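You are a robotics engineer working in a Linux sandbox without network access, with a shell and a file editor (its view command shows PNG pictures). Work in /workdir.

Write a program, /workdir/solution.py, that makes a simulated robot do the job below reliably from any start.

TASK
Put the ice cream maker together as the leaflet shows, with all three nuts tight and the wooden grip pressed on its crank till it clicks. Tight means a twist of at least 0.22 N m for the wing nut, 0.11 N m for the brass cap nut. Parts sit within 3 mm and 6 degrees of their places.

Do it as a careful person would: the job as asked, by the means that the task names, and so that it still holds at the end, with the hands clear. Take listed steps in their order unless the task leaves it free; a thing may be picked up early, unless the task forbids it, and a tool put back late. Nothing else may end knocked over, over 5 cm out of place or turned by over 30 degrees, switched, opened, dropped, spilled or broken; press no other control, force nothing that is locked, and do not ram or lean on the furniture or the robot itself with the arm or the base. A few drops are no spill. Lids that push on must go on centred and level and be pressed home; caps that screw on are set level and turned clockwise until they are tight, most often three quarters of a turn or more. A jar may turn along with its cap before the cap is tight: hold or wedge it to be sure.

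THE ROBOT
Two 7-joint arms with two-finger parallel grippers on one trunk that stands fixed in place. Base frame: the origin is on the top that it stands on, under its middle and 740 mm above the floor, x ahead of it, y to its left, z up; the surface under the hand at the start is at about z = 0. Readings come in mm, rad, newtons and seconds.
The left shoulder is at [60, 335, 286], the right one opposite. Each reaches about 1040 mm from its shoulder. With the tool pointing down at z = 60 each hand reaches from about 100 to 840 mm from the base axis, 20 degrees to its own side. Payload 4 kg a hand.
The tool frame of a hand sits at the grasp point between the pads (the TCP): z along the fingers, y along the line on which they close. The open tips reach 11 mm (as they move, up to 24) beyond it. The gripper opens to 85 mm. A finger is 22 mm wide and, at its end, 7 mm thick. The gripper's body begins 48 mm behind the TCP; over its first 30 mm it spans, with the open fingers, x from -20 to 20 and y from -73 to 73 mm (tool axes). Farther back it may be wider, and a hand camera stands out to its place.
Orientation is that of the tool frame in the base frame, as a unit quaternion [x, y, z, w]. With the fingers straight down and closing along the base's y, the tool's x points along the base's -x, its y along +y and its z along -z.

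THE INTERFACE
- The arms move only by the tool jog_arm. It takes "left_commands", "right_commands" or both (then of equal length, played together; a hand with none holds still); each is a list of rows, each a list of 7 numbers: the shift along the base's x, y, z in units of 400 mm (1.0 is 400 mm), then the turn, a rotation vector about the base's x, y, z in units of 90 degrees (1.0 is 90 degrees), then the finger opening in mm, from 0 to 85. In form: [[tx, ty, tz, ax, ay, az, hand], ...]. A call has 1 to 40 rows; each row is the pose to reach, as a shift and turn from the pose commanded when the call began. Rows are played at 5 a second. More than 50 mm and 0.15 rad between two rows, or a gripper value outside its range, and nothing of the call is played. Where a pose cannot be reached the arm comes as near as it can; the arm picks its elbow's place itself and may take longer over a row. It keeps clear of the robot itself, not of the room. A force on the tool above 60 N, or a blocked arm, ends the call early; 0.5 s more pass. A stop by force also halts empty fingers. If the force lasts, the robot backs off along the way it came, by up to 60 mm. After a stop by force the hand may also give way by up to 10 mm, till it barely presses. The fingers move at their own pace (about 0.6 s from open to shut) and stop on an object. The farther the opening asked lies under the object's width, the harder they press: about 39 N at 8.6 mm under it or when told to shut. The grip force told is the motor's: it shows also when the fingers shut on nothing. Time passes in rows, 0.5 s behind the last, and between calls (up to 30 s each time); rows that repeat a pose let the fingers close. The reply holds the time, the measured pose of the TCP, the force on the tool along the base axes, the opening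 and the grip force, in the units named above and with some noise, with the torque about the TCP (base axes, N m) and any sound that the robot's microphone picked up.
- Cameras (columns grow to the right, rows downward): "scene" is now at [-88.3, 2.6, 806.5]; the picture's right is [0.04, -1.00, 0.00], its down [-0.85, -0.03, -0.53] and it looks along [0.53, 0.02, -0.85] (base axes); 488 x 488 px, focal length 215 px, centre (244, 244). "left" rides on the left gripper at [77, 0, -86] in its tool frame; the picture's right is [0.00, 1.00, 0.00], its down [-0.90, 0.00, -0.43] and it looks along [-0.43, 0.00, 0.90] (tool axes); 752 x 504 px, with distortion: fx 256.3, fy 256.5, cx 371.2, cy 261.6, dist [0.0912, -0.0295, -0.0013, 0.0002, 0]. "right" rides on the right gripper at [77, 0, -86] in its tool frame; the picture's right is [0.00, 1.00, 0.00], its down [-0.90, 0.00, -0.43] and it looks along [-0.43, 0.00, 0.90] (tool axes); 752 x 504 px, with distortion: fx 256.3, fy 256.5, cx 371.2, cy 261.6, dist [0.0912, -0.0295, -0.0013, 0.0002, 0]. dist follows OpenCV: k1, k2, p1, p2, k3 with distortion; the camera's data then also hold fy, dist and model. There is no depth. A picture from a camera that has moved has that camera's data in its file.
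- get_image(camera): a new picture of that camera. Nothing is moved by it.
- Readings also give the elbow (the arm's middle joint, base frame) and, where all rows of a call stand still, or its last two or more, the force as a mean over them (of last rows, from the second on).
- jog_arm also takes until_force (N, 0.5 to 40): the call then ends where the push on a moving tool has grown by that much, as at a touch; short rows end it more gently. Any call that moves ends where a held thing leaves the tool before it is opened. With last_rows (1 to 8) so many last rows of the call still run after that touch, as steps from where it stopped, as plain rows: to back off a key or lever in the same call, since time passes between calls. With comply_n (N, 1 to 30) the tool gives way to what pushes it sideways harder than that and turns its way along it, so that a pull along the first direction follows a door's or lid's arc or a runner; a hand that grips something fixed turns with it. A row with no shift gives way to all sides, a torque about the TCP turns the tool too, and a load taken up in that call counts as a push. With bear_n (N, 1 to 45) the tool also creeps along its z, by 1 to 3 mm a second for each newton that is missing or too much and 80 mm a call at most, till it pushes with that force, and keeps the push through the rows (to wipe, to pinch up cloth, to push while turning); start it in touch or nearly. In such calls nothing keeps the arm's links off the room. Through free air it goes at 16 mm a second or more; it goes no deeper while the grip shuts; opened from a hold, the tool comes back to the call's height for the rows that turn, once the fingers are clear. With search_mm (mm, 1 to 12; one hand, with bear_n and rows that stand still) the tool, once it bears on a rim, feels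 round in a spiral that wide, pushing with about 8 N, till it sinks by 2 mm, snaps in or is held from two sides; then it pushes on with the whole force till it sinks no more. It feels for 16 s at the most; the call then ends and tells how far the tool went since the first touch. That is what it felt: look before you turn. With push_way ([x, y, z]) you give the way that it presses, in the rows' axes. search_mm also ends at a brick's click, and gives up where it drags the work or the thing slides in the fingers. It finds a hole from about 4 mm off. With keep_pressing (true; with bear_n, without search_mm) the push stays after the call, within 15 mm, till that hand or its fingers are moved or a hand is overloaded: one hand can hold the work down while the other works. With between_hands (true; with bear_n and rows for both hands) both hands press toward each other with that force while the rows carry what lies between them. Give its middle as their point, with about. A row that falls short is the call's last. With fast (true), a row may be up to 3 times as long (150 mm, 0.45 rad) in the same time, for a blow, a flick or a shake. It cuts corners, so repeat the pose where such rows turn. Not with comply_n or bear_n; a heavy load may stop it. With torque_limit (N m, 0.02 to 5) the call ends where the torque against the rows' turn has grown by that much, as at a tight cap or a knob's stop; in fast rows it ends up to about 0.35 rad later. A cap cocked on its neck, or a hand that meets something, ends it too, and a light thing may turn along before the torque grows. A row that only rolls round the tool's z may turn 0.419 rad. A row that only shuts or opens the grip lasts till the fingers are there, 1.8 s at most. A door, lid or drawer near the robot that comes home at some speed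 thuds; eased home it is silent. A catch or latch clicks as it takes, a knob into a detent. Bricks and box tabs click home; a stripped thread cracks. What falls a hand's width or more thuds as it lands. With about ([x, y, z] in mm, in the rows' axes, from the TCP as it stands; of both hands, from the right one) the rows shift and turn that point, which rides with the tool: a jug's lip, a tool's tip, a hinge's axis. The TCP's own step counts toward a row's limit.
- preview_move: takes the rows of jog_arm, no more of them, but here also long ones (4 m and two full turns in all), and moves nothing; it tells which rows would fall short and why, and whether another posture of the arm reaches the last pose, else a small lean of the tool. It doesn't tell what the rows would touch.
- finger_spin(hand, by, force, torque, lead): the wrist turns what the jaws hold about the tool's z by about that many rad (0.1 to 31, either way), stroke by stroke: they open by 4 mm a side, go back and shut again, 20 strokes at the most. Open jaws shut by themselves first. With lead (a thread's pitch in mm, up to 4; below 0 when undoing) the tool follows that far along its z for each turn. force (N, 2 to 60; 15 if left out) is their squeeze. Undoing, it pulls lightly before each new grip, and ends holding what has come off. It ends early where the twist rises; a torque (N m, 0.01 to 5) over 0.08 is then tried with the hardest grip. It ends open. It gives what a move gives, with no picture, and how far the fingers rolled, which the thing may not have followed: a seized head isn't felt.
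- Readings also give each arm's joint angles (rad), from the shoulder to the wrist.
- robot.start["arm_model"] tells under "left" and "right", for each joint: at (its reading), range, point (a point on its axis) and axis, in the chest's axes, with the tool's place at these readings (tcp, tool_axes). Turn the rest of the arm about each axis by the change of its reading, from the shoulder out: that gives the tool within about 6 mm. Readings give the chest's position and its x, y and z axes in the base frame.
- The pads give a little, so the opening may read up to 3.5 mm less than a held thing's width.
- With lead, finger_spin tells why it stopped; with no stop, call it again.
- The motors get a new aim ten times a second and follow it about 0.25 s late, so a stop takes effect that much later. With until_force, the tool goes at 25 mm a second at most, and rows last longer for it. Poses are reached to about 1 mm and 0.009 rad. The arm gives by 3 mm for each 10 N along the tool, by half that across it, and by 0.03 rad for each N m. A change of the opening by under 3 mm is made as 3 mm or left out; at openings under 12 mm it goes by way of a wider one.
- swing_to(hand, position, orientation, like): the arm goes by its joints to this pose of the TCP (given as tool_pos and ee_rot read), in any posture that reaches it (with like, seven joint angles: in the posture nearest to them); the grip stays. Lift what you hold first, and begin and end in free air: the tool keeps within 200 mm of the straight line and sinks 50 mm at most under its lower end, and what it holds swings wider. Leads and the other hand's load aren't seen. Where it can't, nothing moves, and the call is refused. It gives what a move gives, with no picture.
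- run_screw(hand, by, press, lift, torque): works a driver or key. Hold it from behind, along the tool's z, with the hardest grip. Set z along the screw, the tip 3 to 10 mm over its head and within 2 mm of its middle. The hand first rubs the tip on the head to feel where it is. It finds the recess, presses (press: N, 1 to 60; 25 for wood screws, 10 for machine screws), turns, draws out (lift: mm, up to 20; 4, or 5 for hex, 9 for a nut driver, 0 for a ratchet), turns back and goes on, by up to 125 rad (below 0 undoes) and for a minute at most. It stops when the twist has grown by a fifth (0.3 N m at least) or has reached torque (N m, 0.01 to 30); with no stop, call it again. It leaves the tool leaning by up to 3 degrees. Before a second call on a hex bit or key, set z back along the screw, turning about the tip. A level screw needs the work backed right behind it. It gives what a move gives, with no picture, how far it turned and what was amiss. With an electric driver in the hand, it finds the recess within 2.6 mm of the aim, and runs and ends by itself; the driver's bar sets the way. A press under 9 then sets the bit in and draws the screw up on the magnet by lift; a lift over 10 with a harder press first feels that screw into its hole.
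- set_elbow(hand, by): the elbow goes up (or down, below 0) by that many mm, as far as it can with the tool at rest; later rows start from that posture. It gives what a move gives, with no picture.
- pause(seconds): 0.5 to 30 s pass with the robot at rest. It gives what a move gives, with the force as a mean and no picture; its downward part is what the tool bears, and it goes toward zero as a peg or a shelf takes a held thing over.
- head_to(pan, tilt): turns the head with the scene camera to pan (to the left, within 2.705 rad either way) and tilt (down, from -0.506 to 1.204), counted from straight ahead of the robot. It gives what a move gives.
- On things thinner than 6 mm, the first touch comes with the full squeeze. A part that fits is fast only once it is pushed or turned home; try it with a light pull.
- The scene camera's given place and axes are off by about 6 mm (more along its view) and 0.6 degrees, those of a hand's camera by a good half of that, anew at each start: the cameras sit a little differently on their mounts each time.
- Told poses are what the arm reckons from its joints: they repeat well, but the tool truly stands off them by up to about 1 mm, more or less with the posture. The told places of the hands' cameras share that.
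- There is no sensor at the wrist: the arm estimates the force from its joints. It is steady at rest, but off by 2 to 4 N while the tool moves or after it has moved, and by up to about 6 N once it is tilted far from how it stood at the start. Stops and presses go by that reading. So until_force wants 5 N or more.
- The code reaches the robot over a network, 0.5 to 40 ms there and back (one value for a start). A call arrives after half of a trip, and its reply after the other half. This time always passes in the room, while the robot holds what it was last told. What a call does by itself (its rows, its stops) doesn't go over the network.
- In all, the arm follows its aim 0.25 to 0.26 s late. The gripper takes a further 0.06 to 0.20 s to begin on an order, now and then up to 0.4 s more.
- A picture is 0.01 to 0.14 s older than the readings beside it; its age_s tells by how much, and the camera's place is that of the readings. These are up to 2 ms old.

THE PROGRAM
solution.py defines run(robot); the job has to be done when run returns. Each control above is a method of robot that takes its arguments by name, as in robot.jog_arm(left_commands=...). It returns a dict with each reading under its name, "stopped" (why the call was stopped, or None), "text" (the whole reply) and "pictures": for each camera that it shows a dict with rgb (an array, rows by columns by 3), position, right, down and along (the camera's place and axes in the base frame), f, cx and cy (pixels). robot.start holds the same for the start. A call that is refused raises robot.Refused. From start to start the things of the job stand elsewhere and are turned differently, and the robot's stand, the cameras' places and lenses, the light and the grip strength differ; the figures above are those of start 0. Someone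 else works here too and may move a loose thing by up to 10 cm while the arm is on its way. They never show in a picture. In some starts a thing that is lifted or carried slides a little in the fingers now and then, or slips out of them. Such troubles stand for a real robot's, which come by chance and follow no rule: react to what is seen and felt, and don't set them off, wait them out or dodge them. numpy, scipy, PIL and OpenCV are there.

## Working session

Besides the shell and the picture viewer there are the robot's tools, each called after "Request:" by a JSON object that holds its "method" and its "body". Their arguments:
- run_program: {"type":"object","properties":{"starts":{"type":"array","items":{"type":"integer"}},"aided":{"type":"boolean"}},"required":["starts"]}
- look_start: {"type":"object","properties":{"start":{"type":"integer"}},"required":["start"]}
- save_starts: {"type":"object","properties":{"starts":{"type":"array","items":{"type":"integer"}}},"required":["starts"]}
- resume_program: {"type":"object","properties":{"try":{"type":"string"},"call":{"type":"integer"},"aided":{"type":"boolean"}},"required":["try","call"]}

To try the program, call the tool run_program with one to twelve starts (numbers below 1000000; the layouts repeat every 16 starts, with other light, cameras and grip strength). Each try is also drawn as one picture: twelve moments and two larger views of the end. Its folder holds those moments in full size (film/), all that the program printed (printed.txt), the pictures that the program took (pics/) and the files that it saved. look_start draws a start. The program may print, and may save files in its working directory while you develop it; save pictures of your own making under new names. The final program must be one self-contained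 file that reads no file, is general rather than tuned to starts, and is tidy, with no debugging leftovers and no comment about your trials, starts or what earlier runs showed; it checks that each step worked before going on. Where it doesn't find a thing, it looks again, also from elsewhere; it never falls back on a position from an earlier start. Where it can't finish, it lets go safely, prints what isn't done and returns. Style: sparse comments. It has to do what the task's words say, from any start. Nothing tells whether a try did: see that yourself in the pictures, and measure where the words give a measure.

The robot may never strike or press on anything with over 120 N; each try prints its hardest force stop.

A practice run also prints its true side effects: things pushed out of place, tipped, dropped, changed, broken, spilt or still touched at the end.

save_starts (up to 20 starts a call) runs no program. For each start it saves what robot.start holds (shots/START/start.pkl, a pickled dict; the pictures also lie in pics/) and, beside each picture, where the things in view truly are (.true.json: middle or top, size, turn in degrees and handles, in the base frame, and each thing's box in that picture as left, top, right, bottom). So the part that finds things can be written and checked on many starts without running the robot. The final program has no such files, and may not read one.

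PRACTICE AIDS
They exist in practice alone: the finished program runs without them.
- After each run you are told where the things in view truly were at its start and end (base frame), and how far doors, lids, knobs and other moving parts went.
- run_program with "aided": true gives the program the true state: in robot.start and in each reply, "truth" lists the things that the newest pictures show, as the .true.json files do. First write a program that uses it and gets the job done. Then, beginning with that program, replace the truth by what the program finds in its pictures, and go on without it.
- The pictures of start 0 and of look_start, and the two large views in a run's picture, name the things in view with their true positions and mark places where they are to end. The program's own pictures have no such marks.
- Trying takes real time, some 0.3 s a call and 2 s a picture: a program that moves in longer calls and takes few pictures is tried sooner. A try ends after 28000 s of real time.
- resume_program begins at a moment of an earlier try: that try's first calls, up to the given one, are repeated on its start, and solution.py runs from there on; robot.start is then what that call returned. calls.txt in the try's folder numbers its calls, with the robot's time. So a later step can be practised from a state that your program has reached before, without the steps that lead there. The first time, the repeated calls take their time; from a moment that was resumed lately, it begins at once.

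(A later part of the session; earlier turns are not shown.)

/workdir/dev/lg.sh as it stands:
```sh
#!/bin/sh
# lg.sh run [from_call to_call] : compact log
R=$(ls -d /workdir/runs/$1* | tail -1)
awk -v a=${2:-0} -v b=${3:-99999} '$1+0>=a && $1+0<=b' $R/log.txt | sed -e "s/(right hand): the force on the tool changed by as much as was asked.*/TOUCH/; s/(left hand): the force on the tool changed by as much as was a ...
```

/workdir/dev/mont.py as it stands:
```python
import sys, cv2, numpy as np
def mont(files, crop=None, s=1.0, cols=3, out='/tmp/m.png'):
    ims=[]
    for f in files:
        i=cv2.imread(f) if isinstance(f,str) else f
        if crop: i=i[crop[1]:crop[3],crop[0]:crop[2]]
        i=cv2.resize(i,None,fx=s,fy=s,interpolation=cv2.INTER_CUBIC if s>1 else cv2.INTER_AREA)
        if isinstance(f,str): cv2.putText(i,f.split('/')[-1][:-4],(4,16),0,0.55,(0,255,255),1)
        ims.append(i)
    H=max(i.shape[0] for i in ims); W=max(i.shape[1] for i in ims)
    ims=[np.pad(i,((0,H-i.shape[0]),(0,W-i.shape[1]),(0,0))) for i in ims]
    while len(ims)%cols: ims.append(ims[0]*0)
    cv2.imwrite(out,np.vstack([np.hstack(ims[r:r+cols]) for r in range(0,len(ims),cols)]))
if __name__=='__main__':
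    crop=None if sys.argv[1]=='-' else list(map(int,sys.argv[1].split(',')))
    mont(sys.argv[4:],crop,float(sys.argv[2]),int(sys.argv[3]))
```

View /workdir/runs/073_start1005/film.png

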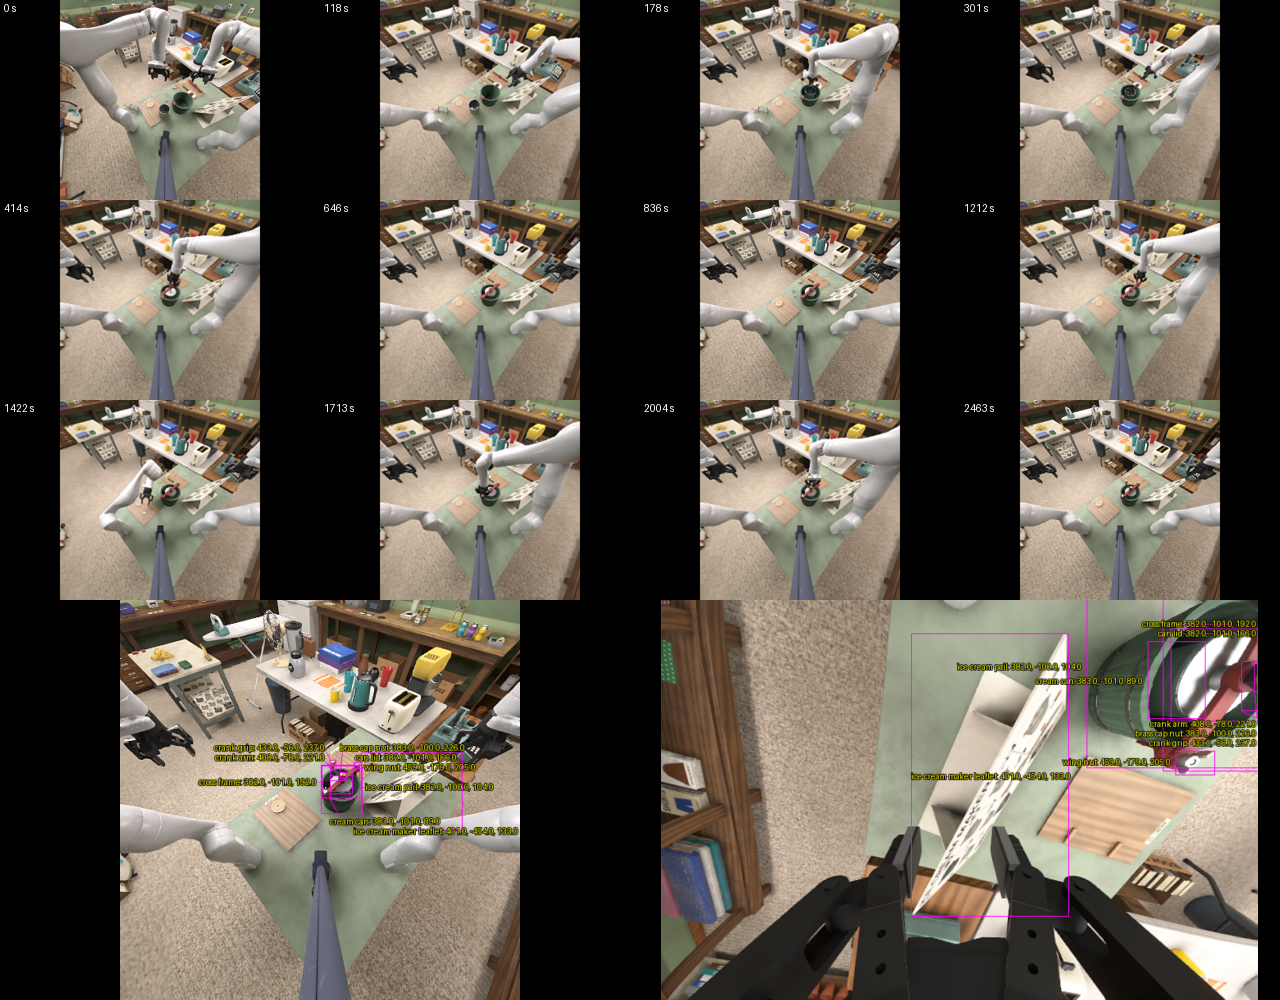

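```bash
cd /workdir && cat src/k_fit.py src/l_job.py
```

```text
# ---------------------------------------------------------------- working on the machine

# The room that a hand takes up while it turns the cap nut.
SWEEP = Shape([lathe((28, 214), (28, 240), sides=16), lathe((28, 235), (55, 255), (55, 320), sides=16),
               lathe((103, 315), (103, 420), sides=16)])


LUG_MARKS = np.r_[grid([-124, -100, 100, 124], [-16, 16], [LUG_Z]), grid([-STUD_X, STUD_X], [-4, 4], [STUD_TOP])]
PAIL_MARKS = np.r_[LUG_MARKS, ring(100, RIM_Z, 16)]


def swings(most, step):
    return [upright(0, yaw * DEG) for yaw in range(-most, most + 1, step)]


# How far a part of the machine can be turned from its noted pose.
PLAY = {pail_kind: swings(8, 1),
        dasher_kind: [pose(R=axes(aside + (SHAFT_TOP - FOOT_Z) * EZ, EX)) for aside in spread(16, 4)],
        frame_kind: swings(8, 1), wing_kind: swings(42, 6),
        crank_kind: [T @ pose(R=turn(droop * DEG * EY)) for T in swings(18, 2) for droop in (0, 4, 7.5)]}


def pin_top(view, point, radius, within):
    """The middle of a pin's bright round end, which lies near the point and at its height."""
    places, ways = point + spread(within, 0.25), ring(1, 0, 16)
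    light = np.exp(view.tones[..., 2])
    inner, outer = (sample(light, view.project(places[:, None] + r * ways)).mean(1) for r in (radius - 0.6, radius + 0.6))
    return places[np.argmax(inner - 0.4 * outer)]


def shaft_end(view, middle, others):
    """The top of the dasher's shaft, which leans in the can: its thread is brighter and wider than the bars below."""
    places = np.r_[middle[:2], SHAFT_TOP] + spread(18, 0.5)
    downward = unit(np.r_[middle[:2], FOOT_Z] - places)
    thread = np.concatenate([(places + depth * downward)[:, None] + np.r_[ring(2.2, 0, 12), ring(1, 0, 4)]
                             for depth in (0, 4, 8)], 1)
    shown = view.shows(thread.reshape(-1, 3), others).reshape(thread.shape[:2])
    light = np.sort(np.where(shown, sample(view.tones[..., 2], view.project(thread)), -9), 1)
    return places[np.argmax(light[:, :16].mean(1))]


def round_about(step, twist=0.0):
    """Shifts and turns with which to try again, the smallest first."""
    shifts = np.r_[[0 * EZ], ring(step, 0, 6)[[0, 3, 1, 4, 2, 5]], ring(2 * step, 0, 10)]
    return np.c_[shifts, np.outer(np.resize([0, 1, -1, 2, -2], len(shifts)) * twist, EZ)]


def centred(T, point):
    return pose([*point[:2], T[2, 3]], T)


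class Fitter(Carrier):
    """Brings parts to the machine, feeds them in and checks on them."""

    def sight(self, hand, X):
        """Moves so that the camera looks down on these points of the machine past the held part."""
        A, obstacles = hand.tool, self.obstacles()
        ahead = unit((A @ hand.mount)[:3, 2] * [1, 1, 0])
        left, options = np.cross(EZ, ahead), []
        for along, across, rise, dip in grid([0, 35, -35, -75, -130, -200, -280], [0, -45, 45, -75, 75], [0, 50], [0, 0.5]):
            T = turned(A, dip * left, A[:3, 3])
            over = (X.mean(0) - apply(T, hand.mount[:3, 3])) * [1, 1, 0]
            T = shifted(T, over + along * ahead + across * left + rise * EZ)
            view = hand.view_from(T)
            shown = view.shows(X, [(hand.held.kind.shape, T @ hand.hold)]) & view.inside(view.project(X), 25)
            options.append((gap(A, T)[0] / 1000 + 3 * dip + between(view.eye - X.mean(0), EZ) - 3 * shown.mean(), T))
        for _, T in sorted(options, key=lambda option: option[0]):
            q = hand.arm.follow(hand.q, T)
            if q is not None and hand.line_clear(A, T, obstacles) and hand.links_clear(q, obstacles):
                hand.line(T)
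                break
        view = self.check_hold(hand)
        self.find_pail(view)
        return view

    def find_pail(self, view):
        before = self.pail.T
        if not self.follow(self.pail, [view]) and not self.seek(self.pail, [view], self.pail.middle):
            raise Trouble("the pail is not where it was")
        self.settle(self.pail, [view])
        # Only the lugs tell the pail's heading.
        if view.shows(apply(self.pail.T, LUG_MARKS), self.occluders(self.pail)).mean() < 0.25:
            self.shift(self.pail, pose(self.pail.T[:3, 3], before))
        elif not self.frame.built_in:
            self.locate(self.pail, view)
        if self.frame.built_in and self.locate(self.frame, view):
            seen = self.frame.T
            self.shift(self.pail, upright(seen[:3, 3] * [1, 1, 0], heading(seen[:3, 0])))
            self.frame.T = seen

    def locate(self, thing, view):
        """Fits a built-in part, whose height is known, to the view; tells whether it shows there."""
        shape, others = thing.kind.shape, self.occluders(thing)
        starts = thing.T @ PLAY.get(thing.kind, [np.eye(4)])
        T = max((slide(shape, start, [view], spread(4, 0.6), others, 0.7) for start in starts), key=lambda fit: fit[0])[1]
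        T = refine(shape, T, [view], near(T, np.array([1, 1, 0.1]), np.array([0.003, 0.003, 0.04])), others, (2, 1.5))
        if support(shape, T, [view], others) < SEEN:
            return False
        self.shift(thing, T)
        return True

    def present(self, thing, marks):
        """Brings the part over its seat and looks at the marks, which are counted from under the seat.

        Gives the hand, the seat and the view.
        """
        hand, rise = self.fetch(thing), SEATS[thing.kind].rise
        for _ in range(3):
            before, hold = self.pail.T, hand.hold
            goal = self.bring(hand, self.seats(thing), rise)
            view = self.sight(hand, apply(centred(before, goal[:3, 3]), marks))
            far, angle = gap(before, self.pail.T)
            if not hand.sure:
                raise Trouble(f"the {thing.kind.name} is not to be made out in the fingers")
            if far + STUD_X * angle < 12 and gap(hold, hand.hold)[1] < 6 * DEG:
                return hand, self.pail.T @ inverse(before) @ goal, view
        raise Trouble("things do not stay in their places")

    def feed(self, hand, goal, start, end, tries, step=1.5):
        """Lowers the held part from start to end above the goal, trying round about while it is stopped short."""
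        over = up(goal, max(start, hand.part[2, 3] - goal[2, 3]))
        if gap(over, hand.part)[0] > 4:
            hand.move(over @ inverse(hand.hold), step=25)
        aims, stops, enough = [moved_by(goal, offset) for offset in tries], [], end + 2.5
        while aims:
            aim = aims.pop(0)
            if len(stops) % 3 == 1:
                self.check_hold(hand)
            hand.ease(up(aim, start) @ inverse(hand.hold))
            hand.move(up(aim, start) @ inverse(hand.hold), step=15, within=1)
            hand.line(up(aim, end - 3) @ inverse(hand.hold), step=step, rest=2, until_force=7)
            self.feel_hold(hand)
            height = hand.part[2, 3] - goal[2, 3]
            if height < enough:
                return aim
            hand.line(up(hand.tool, start - height), step=8)
            # Told heights can be a little off: a stop well below another one was in after all, and is tried again.
            stops.append((height, aim))
            before, enough = enough, np.clip(height - 3.5, enough, end + 4.5)
            aims = [tried for stop, tried in stops if before <= stop < enough] + aims
        raise Trouble(f"the {hand.held.kind.name} does not go in")

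    def release(self, hand, goal):
        """Lets go of a part that is in its seat, and sees that it stays there."""
        thing, T = hand.held, hand.part
        self.let_go(hand)
        thing.T, thing.built_in = thing.kind.twin(centred(goal, T[:3, 3]), T), True
        self.confirm(thing, hand.look())

    def confirm(self, thing, view):
        views = [view]
        while not self.locate(thing, views[-1]):
            if len(views) == 3:
                thing.T, thing.built_in = None, False
                raise Trouble(f"the {thing.kind.name} is not in its place")
            views.append(self.look_at(thing, views))
            self.find_pail(views[-1])

    def hover(self, thing, height, opening, hands, any_yaw=True):
        """Brings a hand over a built-in part; gives the hand and its pose with the TCP at that height on the part."""
        def above(yaw):
            return tool_down(apply(thing.T, height * EZ), heading(thing.T[:3, 0]) + yaw)

        options = []
        for hand, yaw in itertools.product(hands, np.arange(0, 360, 30 if any_yaw else 180) * DEG):
            cost = hand.arm.postures(above(yaw))[1]
            if len(cost) and is_clear(*carried(hand_balls(opening), above(yaw)), self.obstacles(thing)):
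                options.append((cost[0] + np.dot(gap(above(yaw), hand.tool), [0.003, 0.2]), hand, yaw))
        for _, hand, yaw in sorted(options, key=lambda option: option[0]):
            hand.other.park()
            if hand.reach(up(above(yaw), STAND_OFF)):
                hand.jaws(opening)
                self.confirm(thing, hand.look())
                if gap(up(above(yaw), STAND_OFF), hand.tool)[0] > 12:
                    return self.hover(thing, height, opening, hands, any_yaw)
                return hand, above(yaw)
        raise Trouble(f"no way to get at the {thing.kind.name}")

    def straddle(self, nut, hands):
        """Lowers open fingers round a nut on its thread."""
        pinch = nut.kind.pinches[0]
        hand, tool = self.hover(nut, pinch.point[2] - pinch.depth + tip_reach(pinch.width), 46, hands, not nut.kind.folds)
        hand.move(up(tool, 28), within=1.5)
        if hand.line(tool, step=3, rest=2, until_force=8):
            raise Trouble(f"the fingers do not get round the {nut.kind.name}")
        return hand

    def screw(self, hand, nut, enough=3):
        """Turns the straddled nut until the twist has stopped it so often, or twice with next to no turn."""
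        thread, stops, rolled = THREADS[nut.kind], 0, 0.0
        height = hand.tool[2, 3] - nut.T[2, 3]
        while stops < min(enough, 2 + (rolled > 0.2)):
            if nut.T[2, 3] < thread.home - 5 * thread.pitch:
                nut.T = up(nut.T, thread.home - nut.T[2, 3])
                raise Trouble(f"the {nut.kind.name} turns without getting tight")
            # Round wings, the fingers go back wide open and by just half a turn.
            if nut.kind.folds and hand.roll_room < 2.4:
                hand.jaws(50)
                hand.roll(-np.pi)
            # The hand can creep up with a nut that has not taken yet, so the first turn is made stroke by stroke.
            taken = nut.T[2, 3] < thread.start - thread.pitch
            stroke = min(hand.roll_room - 0.9, np.pi) if nut.kind.folds else 4 * np.pi if taken else 2.2
            place = [*nut.T[:2, 3], max(nut.T[2, 3], thread.home) + height]
            hand.move(tool_down(place, heading(-hand.tool[:3, 0])), within=1.5)
            rolled, stopped = hand.spin(by=stroke, force=thread.squeeze, torque=thread.torque, lead=thread.pitch)
            nut.T = up(nut.T @ upright(0, -rolled), -thread.pitch * rolled / (2 * np.pi))
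            stops = stops + 1 if stopped else 0
        if nut.T[2, 3] > thread.home + 2 * thread.pitch:
            raise Trouble(f"the {nut.kind.name} is stuck above its seat")
        nut.T = up(nut.T, thread.home - nut.T[2, 3])

    def locate_crank(self, view):
        """Notes the crank as level, for it droops only till the cap nut clamps it."""
        found = self.locate(self.crank, view)
        self.crank.T = upright(apply(self.pail.T, CRANK_Z * EZ), heading(self.crank.T[:3, 0]))
        return found

    def cage(self, aside, lean):
        """The tool's pose with the crank's pin between its fingers, which come from outside."""
        pin = apply(self.crank.T, [PIN_X, 0, PIN_TOP - 10])
        return back(tool_down(pin, heading(-self.crank.T[:3, 0]) + aside, lean), 15)

    def bracing(self):
        """How to hold the crank while the other hand is over the cap nut: hand, angles and posture."""
        obstacles = self.obstacles(self.crank)
        options = []
        for hand, angles in itertools.product(self.hands, grid(np.arange(-60, 61, 15) * DEG, np.array([55, 65, 75]) * DEG)):
            T = self.cage(*angles)
            strain = (hand.arm.strain(T[None, :3, 3], T[None, :3, 2])
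                      + hand.other.arm.strain(self.cap.T[None, :3, 3], -EZ[None]))
            options.append((strain[0] + angles[0] ** 2 + 2 * hand.outward * T[1, 2], hand, angles, T))
        for cost, hand, angles, T in sorted(options, key=lambda option: option[0]):
            balls = carried(hand_balls(30), [T, back(T, 40)])
            if np.isfinite(cost) and is_clear(*balls, [*obstacles, (SWEEP, self.pail.T)], 3):
                found = hand.posture_for(T, obstacles, ([back(T, STAND_OFF)],))
                if found:
                    return hand, angles, found[1]
        raise Trouble("no way to hold the crank")


# ---------------------------------------------------------------- the job

class Job(Fitter):
    """The leaflet's steps."""

    label_side = 1

    def take_stock(self):
        for hand in self.hands:
            hand.move(up(hand.tool, max(365 - hand.tool[2, 3], 0)), within=12)
        # A part that a first survey has missed is looked for again when its turn comes.
        wanted = [self.pail, self.leaflet] if self.calibrated else [t for t in self.things if t not in self.boards]
        views = self.survey(wanted) + self.examine(self.pail)
        label = np.array([(30 * np.sin(a), 93 * np.cos(a / 3), z) for a, z in grid([-0.8, 0, 0.8], [65, 80, 95])])
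        sides, plain = [self.pail.T, self.pail.T @ upright(0, np.pi)], []
        for T in sides:
            X = apply(T, label)
            shown = [sample(view.colour("pail"), view.project(X[view.shows(X, self.occluders(self.pail))]))
                     for view in views if unit(view.eye - X.mean(0)) @ T[:3, 1] > 0.15]
            plain.append(np.mean(np.concatenate([[0.5], *shown])))
        # The crank has to be held from outside, so it goes on facing away from the robot, and to the label afterwards.
        self.pail.T = max(sides, key=lambda T: T[0, 1])
        self.label_side = np.sign(sides[np.argmin(plain)][:3, 1] @ self.pail.T[:3, 1])

    def centre_dasher(self, within):
        self.dasher.T = upright([*within.middle[:2], FOOT_Z], heading(self.dasher.T[:3, 0]))

    def put_can(self):
        hand, goal, _ = self.present(self.can, PAIL_MARKS)
        self.release(hand, self.feed(hand, goal, 20, 0, round_about(1.5)))

    def put_dasher(self):
        hand, goal, view = self.present(self.dasher, PAIL_MARKS)
        self.locate(self.can, view)
        goal = centred(goal, self.can.middle)
        self.feed(hand, goal, 145, 115, round_about(2.5), step=3)
        self.feed(hand, goal, 115, 20, round_about(1.5)[:1], step=5)
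        self.release(hand, self.feed(hand, goal, 18, 0, round_about(1.5)))
        self.centre_dasher(self.can)

    def put_lid(self):
        hand, goal, view = self.present(self.lid, np.r_[ring(15, SHAFT_TOP, 8), ring(55, RIM_Z, 12)])
        self.locate(self.can, view)
        self.centre_dasher(self.can)
        shaft_top = shaft_end(view, self.can.middle, [(LID, hand.part)])
        self.feed(hand, centred(goal, shaft_top), 80, 48, round_about(2.2)[:7], step=2)
        goal = centred(goal, self.can.middle)
        self.feed(hand, goal, 14, 2, round_about(1.2))
        hand.press(18)
        if hand.part[2, 3] > LID_Z + 4:
            raise Trouble("the lid does not go home")
        self.release(hand, goal)
        self.centre_dasher(self.lid)

    def put_frame(self):
        hand, goal, view = self.present(self.frame, LUG_MARKS)
        self.locate(self.lid, view)
        self.feed(hand, centred(goal, self.lid.middle), 52, 41, round_about(1.5))
        self.release(hand, self.feed(hand, goal, 39, 0, round_about(0.8, 0.3 * DEG)))

    def put_nut(self, nut):
        top, radius = (STUD_TOP, STUD_END) if nut.kind is wing_kind else (SHAFT_TOP, SHAFT_END)
        hand, goal, view = self.present(nut, ring(20, top, 12))
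        goal = centred(goal, pin_top(view, np.r_[goal[:2, 3], top], radius, 4))
        self.release(hand, self.feed(hand, goal, 11, 0, round_about(1.0), step=1))

    def fit_wing_nut(self, nut):
        if not nut.built_in:
            self.put_nut(nut)
        hand = self.straddle(nut, self.hands)
        self.screw(hand, nut)
        hand.withdraw(50)
        self.confirm(nut, hand.look())

    def put_crank(self):
        hand, goal, view = self.present(self.crank, ring(20, CRANK_Z, 12))
        goal = centred(goal, pin_top(view, apply(self.pail.T, SHAFT_TOP * EZ), SHAFT_END, 4))
        self.feed(hand, self.feed(hand, goal, 28, 19, round_about(1.2)), 16, 0, round_about(0.6, 11 * DEG))
        hand.move(turned(hand.tool, rotvec_of(goal @ inverse(hand.part)) * EZ, hand.part[:3, 3]), within=1)
        self.release(hand, goal)
        self.crank.T = upright(goal[:3, 3], heading(self.crank.T[:3, 0]))

    def fit_cap(self):
        if not self.cap.built_in:
            self.put_nut(self.cap)
        holder, angles, posture = self.bracing()
        hand = self.straddle(self.cap, [holder.other])
        holder.jaws(30)
        holder.travel(posture)
        self.locate_crank(holder.look())
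        holder.move(back(self.cage(*angles), 30), within=1.5)
        if holder.line(self.cage(*angles), step=4, rest=2, until_force=8):
            raise Trouble("the fingers do not get round the crank's pin")
        holder.jaws(0)
        if holder.width < 4:
            raise Trouble("the crank's pin is not between the fingers")
        # Held level and pulled, the crank keeps the shaft's square in the middle of its play till the nut clamps it.
        droop = min(2.5 * (self.cap.T[2, 3] - THREADS[cap_kind].home), 8)
        grasp, self.crank.T = inverse(self.crank.T) @ holder.tool, self.seats(self.crank)[0]
        holder.line(self.crank.T @ shifted(grasp, [4, 0, droop]), step=3, rest=2)
        self.screw(hand, self.cap, enough=1)
        holder.jaws(15)
        self.screw(hand, self.cap)
        hand.withdraw(50)
        holder.withdraw(30)
        self.confirm(self.cap, hand.look())

    def put_grip(self):
        hand, goal, view = self.present(self.grip, ring(25, CRANK_Z + PIN_TOP, 12))
        if not self.locate(self.crank, view):
            raise Trouble("the crank is not to be seen")
        goal = centred(goal, pin_top(view, apply(self.crank.T, [PIN_X, 0, PIN_TOP]), PIN_END, 3))
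        self.release(hand, self.feed(hand, goal, 34, 1.5, round_about(1.2), step=1.2))

    def fit_grip(self):
        if not self.grip.built_in:
            self.sounds = ""
            self.put_grip()
        hand, tool = self.hover(self.grip, GRIP.points[:, 2].max() + tip_reach(0), 0, self.hands)
        hand.move(up(tool, 10), within=1.5)
        hand.line(up(tool, -4), step=1.5, until_force=6)
        for force in (20, 26, 33):
            hand.press(force)
            if "snap" in self.sounds or "click" in self.sounds:
                break
        else:
            raise Trouble("the grip has not clicked")
        hand.line(back(hand.tool, STAND_OFF), step=15)
        hand.jaws(60)
        self.confirm(self.grip, hand.look())

    def aim_crank(self):
        """Pushes the crank round by its grip, with loose fingers, till it points to the pail's label."""
        if not self.grip.built_in:
            self.fit_grip()
        pinch = grip_kind.pinches[0]
        height = pinch.point[2] - pinch.depth + tip_reach(pinch.width)
        for _ in range(8):
            self.grip.T = upright(self.grip.T[:3, 3], heading(self.grip.middle - self.pail.middle))
            hand, tool = self.hover(self.grip, height, 46, self.hands, any_yaw=False)
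            view = hand.look()
            self.find_pail(view)
            self.confirm(self.grip, view)
            miss = wrap(heading(self.label_side * self.pail.T[:3, 1]) - heading(self.grip.middle - self.pail.middle))
            if abs(miss) < 2.5 * DEG:
                return
            tool = centred(tool, self.grip.middle)
            hand.move(up(tool, 28), within=1.5)
            hand.ease(tool, step=3)
            hand.jaws(pinch.width + 3)
            slack = np.sign(miss) * 1.5 / PIN_X
            arc = np.linspace(0, np.clip(miss, -1.1, 1.1) + slack, 3 + int(10 * abs(miss)))[1:]
            hand.trace([turned(tool, angle * EZ, self.pail.middle) for angle in arc], rest=2, until_force=10)
            done = rotvec_of(hand.tool @ inverse(tool))[2] - slack
            for part in (self.crank, self.grip):
                part.T = turned(part.T, done * EZ, self.pail.middle)
            hand.withdraw(46)
        raise Trouble("the crank does not stay where it is turned")

    def free(self, hand, anyhow=False):
        """Gets the hand empty and out of whatever it was in."""
        if hand.held is not None:
            hand.line(up(hand.tool, 15), step=5)
            self.check_hold(hand)
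            thing, T, hanging = hand.held, hand.part, [-hand.hold[2, :3]] * anyhow
            if norm((T[:3, 3] - self.pail.middle)[:2]) < 150:
                hand.line(up(hand.tool, max(260 - thing.kind.lowest(T), 0)), step=8)
            spots = [poses[np.argsort(costs)] for poses, _, costs in self.stopovers(thing, T, more=hanging)]
            self.set_down(hand, np.concatenate(spots or [np.zeros((0, 4, 4))]))
        elif not hand.swing_clear(hand.q, hand.q, self.obstacles(), 20):
            hand.jaws(hand.width + 15)
            hand.line(back(hand.tool, 50), step=10)

    def tidy_up(self, last):
        """Frees the hands; at the last also parks them, and lowers a part that cannot be carried off."""
        for hand in self.hands:
            for attempt in range(3):
                try:
                    if last and attempt == 2 and hand.held is not None:
                        hand.line(up(hand.tool, -hand.held.kind.lowest(hand.part) - 2), step=3, until_force=7)
                        self.let_go(hand)
                    self.free(hand, anyhow=attempt > 0)
                    if last:
                        hand.park()
                    break
                except Exception as trouble:
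                    print(f"Trouble in freeing the {hand.side} hand: {trouble}")

    def steps(self):
        wing_nuts = [(f"tightening wing nut {k + 1}", functools.partial(self.fit_wing_nut, nut))
                     for k, nut in enumerate(self.wing_nuts)]
        return [("finding the parts", self.take_stock), ("putting the can in", self.put_can),
                ("putting the dasher in", self.put_dasher), ("pressing the lid on", self.put_lid),
                ("putting the frame on", self.put_frame), *wing_nuts, ("putting the crank on", self.put_crank),
                ("tightening the cap nut", self.fit_cap), ("pressing the grip on", self.fit_grip),
                ("turning the crank to the label", self.aim_crank)]

    def manage(self, name, step):
        """Tries a step a few times; tells whether it worked."""
        failures = 0
        while failures < 10:
            try:
                if failures and self.pail.T is not None:
                    self.find_pail(self.examine(self.pail)[-1])
                step()
                return True
            except Exception as trouble:
                print(f"Trouble in {name}: {trouble}")
                failures += 4 if isinstance(trouble, Lost) else 1
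                self.tidy_up(last=False)
        return False

    def assemble(self):
        steps = self.steps()
        while steps and self.manage(*steps[0]):
            steps.pop(0)
        self.tidy_up(last=True)
        print("Not done: " + ", ".join(name for name, _ in steps) if steps else "The ice cream maker is put together.")


def run(robot):
    Job(robot).assemble()
```

```bash
cd /workdir && grep "finger_spin\|screw\|locate" runs/073_start1005/log.txt | cut -c1-260 | tail -32; ls runs/073_start1005/v*loc_wing*.jpg
```

```text
754 1816s      finger_spin r {'by': 3.141592653589793, 'force': 30, 'torque': 0.4, 'lead': 1.25} [305.4, -21.3, 221.1] F [-2.6, -0.8, -1.6] Mz -0.01 w 26.0 [ 0.5  0.3 -0.5  1.8  0.2  1.1 -1.3]  {'fingers rolled': 3.142, 'strokes': 2}
758 1831s      finger_spin r {'by': 3.141592653589793, 'force': 30, 'torque': 0.4, 'lead': 1.25} [306.1, -21.8, 221.4] F [-2.3, 0.5, -2.7] Mz -0.09 w 26.0 [ 0.5  0.3 -0.5  1.8  0.2  1.1 -1.3]  {'fingers rolled': 3.142, 'strokes': 2}
762 1848s      finger_spin r {'by': 3.141592653589793, 'force': 30, 'torque': 0.4, 'lead': 1.25} [305.6, -21.1, 219.8] F [-1.8, -1.4, -2.0] Mz 0.04 w 28.0 [ 0.1  0.9 -1.7  1.8  0.9  1.5  0.8] the twist at the wrist rose to the torque asked for {'fingers rolled
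764 1861s      finger_spin r {'by': np.float64(2.9153300000000004), 'force': 30, 'torque': 0.4, 'lead': 1.25} [305.8, -21.1, 220.6] F [-1.4, -0.9, -2.2] Mz 0.03 w 28.0 [ 0.1  0.9 -1.6  1.8  0.9  1.5  0.7] the twist at the wrist rose to the torque asked for {'f
764 1861s screw wing nut -> None  
768 1864s locate wing nut -> True [306.1 -21.4 193. ] z[ 0. -0.  1.] yaw -8.2 sup 0.81 like 0.79 
796 1907s locate frame -> True [ 382.6 -102.5  181.6] z[-0.002 -0.004  1.   ] yaw -46.0 sup 0.92 like 0.91 
811 1930s locate crank -> True [ 382.5 -103.2  204. ] z[0.093 0.091 0.991] yaw 44.5 sup 0.89 like 0.82 
842 1995s locate frame -> True [ 381.9 -101.4  181.7] z[-0.001 -0.004  1.   ] yaw -46.0 sup 0.90 like 0.89 
851 2008s locate cap nut -> True [ 382.5 -100.7  222. ] z[-0.  0.  1.] yaw 179.0 sup 0.88 like 0.68 
855 2011s locate cap nut -> True [ 382.6 -100.5  222. ] z[-0.  0.  1.] yaw 179.0 sup 0.90 like 0.68 
862 2029s locate crank -> True [ 382.1 -102.4  204. ] z[0.05  0.049 0.998] yaw 44.7 sup 0.77 like 0.63 
862 2029s locate_crank -> True  
868 2045s      finger_spin r {'by': 2.2, 'force': 15, 'torque': 0.2, 'lead': 1.0} [383.1, -100.7, 249.4] F [-2.7, -0.2, -2.0] Mz -0.02 w 35.6 [ 0.6  0.3  0.   1.7 -0.   1.1  0.3]  {'fingers rolled': 2.199, 'strokes': 2}
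870 2054s      finger_spin r {'by': 2.2, 'force': 15, 'torque': 0.2, 'lead': 1.0} [382.3, -100.6, 248.6] F [-1.5, -1.1, -1.7] Mz 0.07 w 35.6 [ 0.8  0.3  0.2  1.8 -0.1  1.1 -1.8]  {'fingers rolled': 2.199, 'strokes': 2}
872 2071s      finger_spin r {'by': 2.2, 'force': 15, 'torque': 0.2, 'lead': 1.0} [382.4, -100.5, 248.1] F [-1.0, 0.0, -2.7] Mz 0.04 w 36.0 [ 0.8  0.3  0.2  1.8 -0.1  1.1 -1.9]  {'fingers rolled': 2.199, 'strokes': 2}
874 2130s      finger_spin r {'by': 12.566370614359172, 'force': 15, 'torque': 0.2, 'lead': 1.0} [382.4, -99.9, 246.6] F [-1.1, -1.7, -2.2] Mz -0.02 w 36.8 [ 0.7  0.3  0.1  1.7 -0.   1.1 -2. ]  {'fingers rolled': 12.566, 'strokes': 5}
876 2188s      finger_spin r {'by': 12.566370614359172, 'force': 15, 'torque': 0.2, 'lead': 1.0} [382.5, -99.5, 245.2] F [-2.3, -0.8, -0.7] Mz 0.1 w 36.4 [ 0.7  0.3  0.1  1.8 -0.   1.1 -2. ]  {'fingers rolled': 12.566, 'strokes': 5}
878 2249s      finger_spin r {'by': 12.566370614359172, 'force': 15, 'torque': 0.2, 'lead': 1.0} [383.2, -99.5, 243.3] F [-1.9, -1.1, -0.8] Mz 0.08 w 36.0 [ 0.4  0.3 -0.3  1.7  0.1  1.1 -0.1] the twist at the wrist rose to the torque asked for {'fingers rolled
878 2249s screw cap nut -> None  
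881 2265s      finger_spin r {'by': 12.566370614359172, 'force': 15, 'torque': 0.2, 'lead': 1.0} [381.5, -100.1, 242.6] F [-1.5, -1.8, -2.3] Mz 0.0 w 36.4 [ 0.5  0.3 -0.2  1.8  0.   1.1 -0.7] the twist at the wrist rose to the torque asked for {'fingers rolled
883 2278s      finger_spin r {'by': 12.566370614359172, 'force': 15, 'torque': 0.2, 'lead': 1.0} [382.4, -99.8, 242.8] F [-1.3, -1.5, -2.1] Mz 0.02 w 36.0 [ 0.5  0.3 -0.1  1.7  0.   1.1 -0.8] the twist at the wrist rose to the torque asked for {'fingers rolled
883 2278s screw cap nut -> None  
889 2284s locate cap nut -> True [ 382.3 -100.9  216. ] z[-0.  0.  1.] yaw 85.1 sup 0.89 like 0.65 
959 2417s locate frame -> True [ 382.4 -103.   181.7] z[-0.001 -0.004  1.   ] yaw -46.2 sup 0.88 like 0.85 
959 2417s locate crank -> True [ 381.8 -101.1  204. ] z[0.053 0.045 0.998] yaw 40.7 sup 0.88 like 0.81 
968 2434s locate grip -> True [432.5 -56.8 212. ] z[-0.  0.  1.] yaw -106.0 sup 0.80 like 0.78 
972 2438s locate grip -> True [431.2 -56.8 212. ] z[-0.  0.  1.] yaw -106.0 sup 0.85 like 0.82 
979 2448s locate grip -> True [432.9 -57.4 212. ] z[-0.  0.  1.] yaw -106.0 sup 0.85 like 0.82 
983 2454s locate grip -> True [433.2 -57.9 212. ] z[-0. -0.  1.] yaw 42.2 sup 0.85 like 0.83 
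985 2454s locate frame -> True [ 383.1 -102.5  181.8] z[-0.    -0.003  1.   ] yaw -46.3 sup 0.90 like 0.88 
985 2454s locate grip -> True [433.1 -57.9 212. ] z[-0. -0.  1.] yaw 42.0 sup 0.87 like 0.84 
runs/073_start1005/v475_loc_wingnut.jpg
runs/073_start1005/v479_loc_wingnut.jpg
runs/073_start1005/v541_loc_wingnut.jpg
runs/073_start1005/v702_loc_wingnut.jpg
runs/073_start1005/v706_loc_wingnut.jpg
runs/073_start1005/v768_loc_wingnut.jpg
```

```bash
cd /workdir && python3 dev/mont.py - 0.6 3 runs/073_start1005/v706_loc_wingnut.jpg runs/073_start1005/v768_loc_wingnut.jpg runs/073_start1005/v985_loc_frame.jpg; W=190 sh dev/lg.sh 073_start1005 205 345 | grep -v "study\|NEAR" | head -70
```

```text
214 468s close_in wing nut -> True low 0.0 
215 471s jog_arm r uf8 [529.2, 103.7, 23.6] F [-2.3, -3.8, -1.2] Mz 0.72 w 58.0 
218 475s jog_arm r {} [498.6, 73.5, 65.5] F [-2.1, -3.1, -1.1] Mz 0.68 w 0.0 row 4 (right hand): the held thing left the tool; the commanded pose is now the measured one 
220 476s check_hold TROUBLE the wing nut slipped out of the fingers
220 476s pick TROUBLE the wing nut slipped out of the fingers
220 476s !!!!! TROUBLE the wing nut slipped out of the fingers
220 476s free -> None 
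220 476s free -> None 
228 498s locate frame -> True [ 381.1 -100.3 181. ] z[ 0. -0.001 1. ] yaw -45.1 sup 0.90 like 0.89 
228 498s find_pail -> None [ 381.1 -100.3 0. ] yaw -45.1 
244 543s SWING [0.75, -0.024, -0.312, 1.806, 0.129, 1.464, -2.239] [1.08, -0.03, 0.0, 1.82, 0.14, 1.47, -2.26] [220. 120. 335.]
252 570s survey -> [7] (13.1s)
259 597s plan wing nut -> [5] left cost 6.6 lean 30/0 pinch [ 0. 0. 17.] w38 at [ 3.5 0. 18.6] [485. 150. 0.] yaw -45.0 
266 604s close_in wing nut -> True low -0.0 
267 607s jog_arm l uf8 [508.7, 89.0, 26.4] F [-0.2, -0.4, 0.2] Mz -0.15 w 58.4 
270 610s jog_arm l {} [492.3, 72.4, 76.1] F [-0.7, 0.0, -0.1] Mz -0.15 w 0.0 row 4 (left hand): the held thing left the tool; the commanded pose is now the measured one 
272 611s check_hold TROUBLE the wing nut slipped out of the fingers
272 611s pick TROUBLE the wing nut slipped out of the fingers
272 611s !!!!! TROUBLE the wing nut slipped out of the fingers
272 611s free -> None 
272 611s free -> None 
280 631s locate frame -> True [ 381.4 -101. 181.2] z[-0. -0.003 1. ] yaw -45.2 sup 0.88 like 0.87 
280 631s find_pail -> None [ 381.4 -101. 0. ] yaw -45.2 
304 688s survey -> [7] (8.3s)
311 710s plan wing nut -> [5] right cost 6.8 lean 30/0 pinch [ 0. 0. 17.] w38 at [ 3.5 0. 18.6] [545. 75. 0.] yaw 45.0 
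320 738s close_in wing nut -> True low 0.0 
321 741s jog_arm r uf8 [501.9, 83.0, 27.1] F [-0.6, 0.4, 0.8] Mz -0.05 w 58.0 
323 744s jog_arm r {} [501.8, 82.6, 71.2] F [0.3, 1.0, -1.8] Mz -0.03 w 0.0 row 5 (right hand): the held thing left the tool; the commanded pose is now the measured one 
325 745s check_hold TROUBLE the wing nut slipped out of the fingers
325 745s pick TROUBLE the wing nut slipped out of the fingers
325 745s !!!!! TROUBLE the wing nut slipped out of the fingers
325 745s free -> None 
325 745s free -> None 
333 768s locate frame -> True [ 382.3 -100.1 181.4] z[ 0. -0.004 1. ] yaw -45.0 sup 0.89 like 0.87 
333 768s find_pail -> None [ 382.3 -100.1 0. ] yaw -45.0 
```

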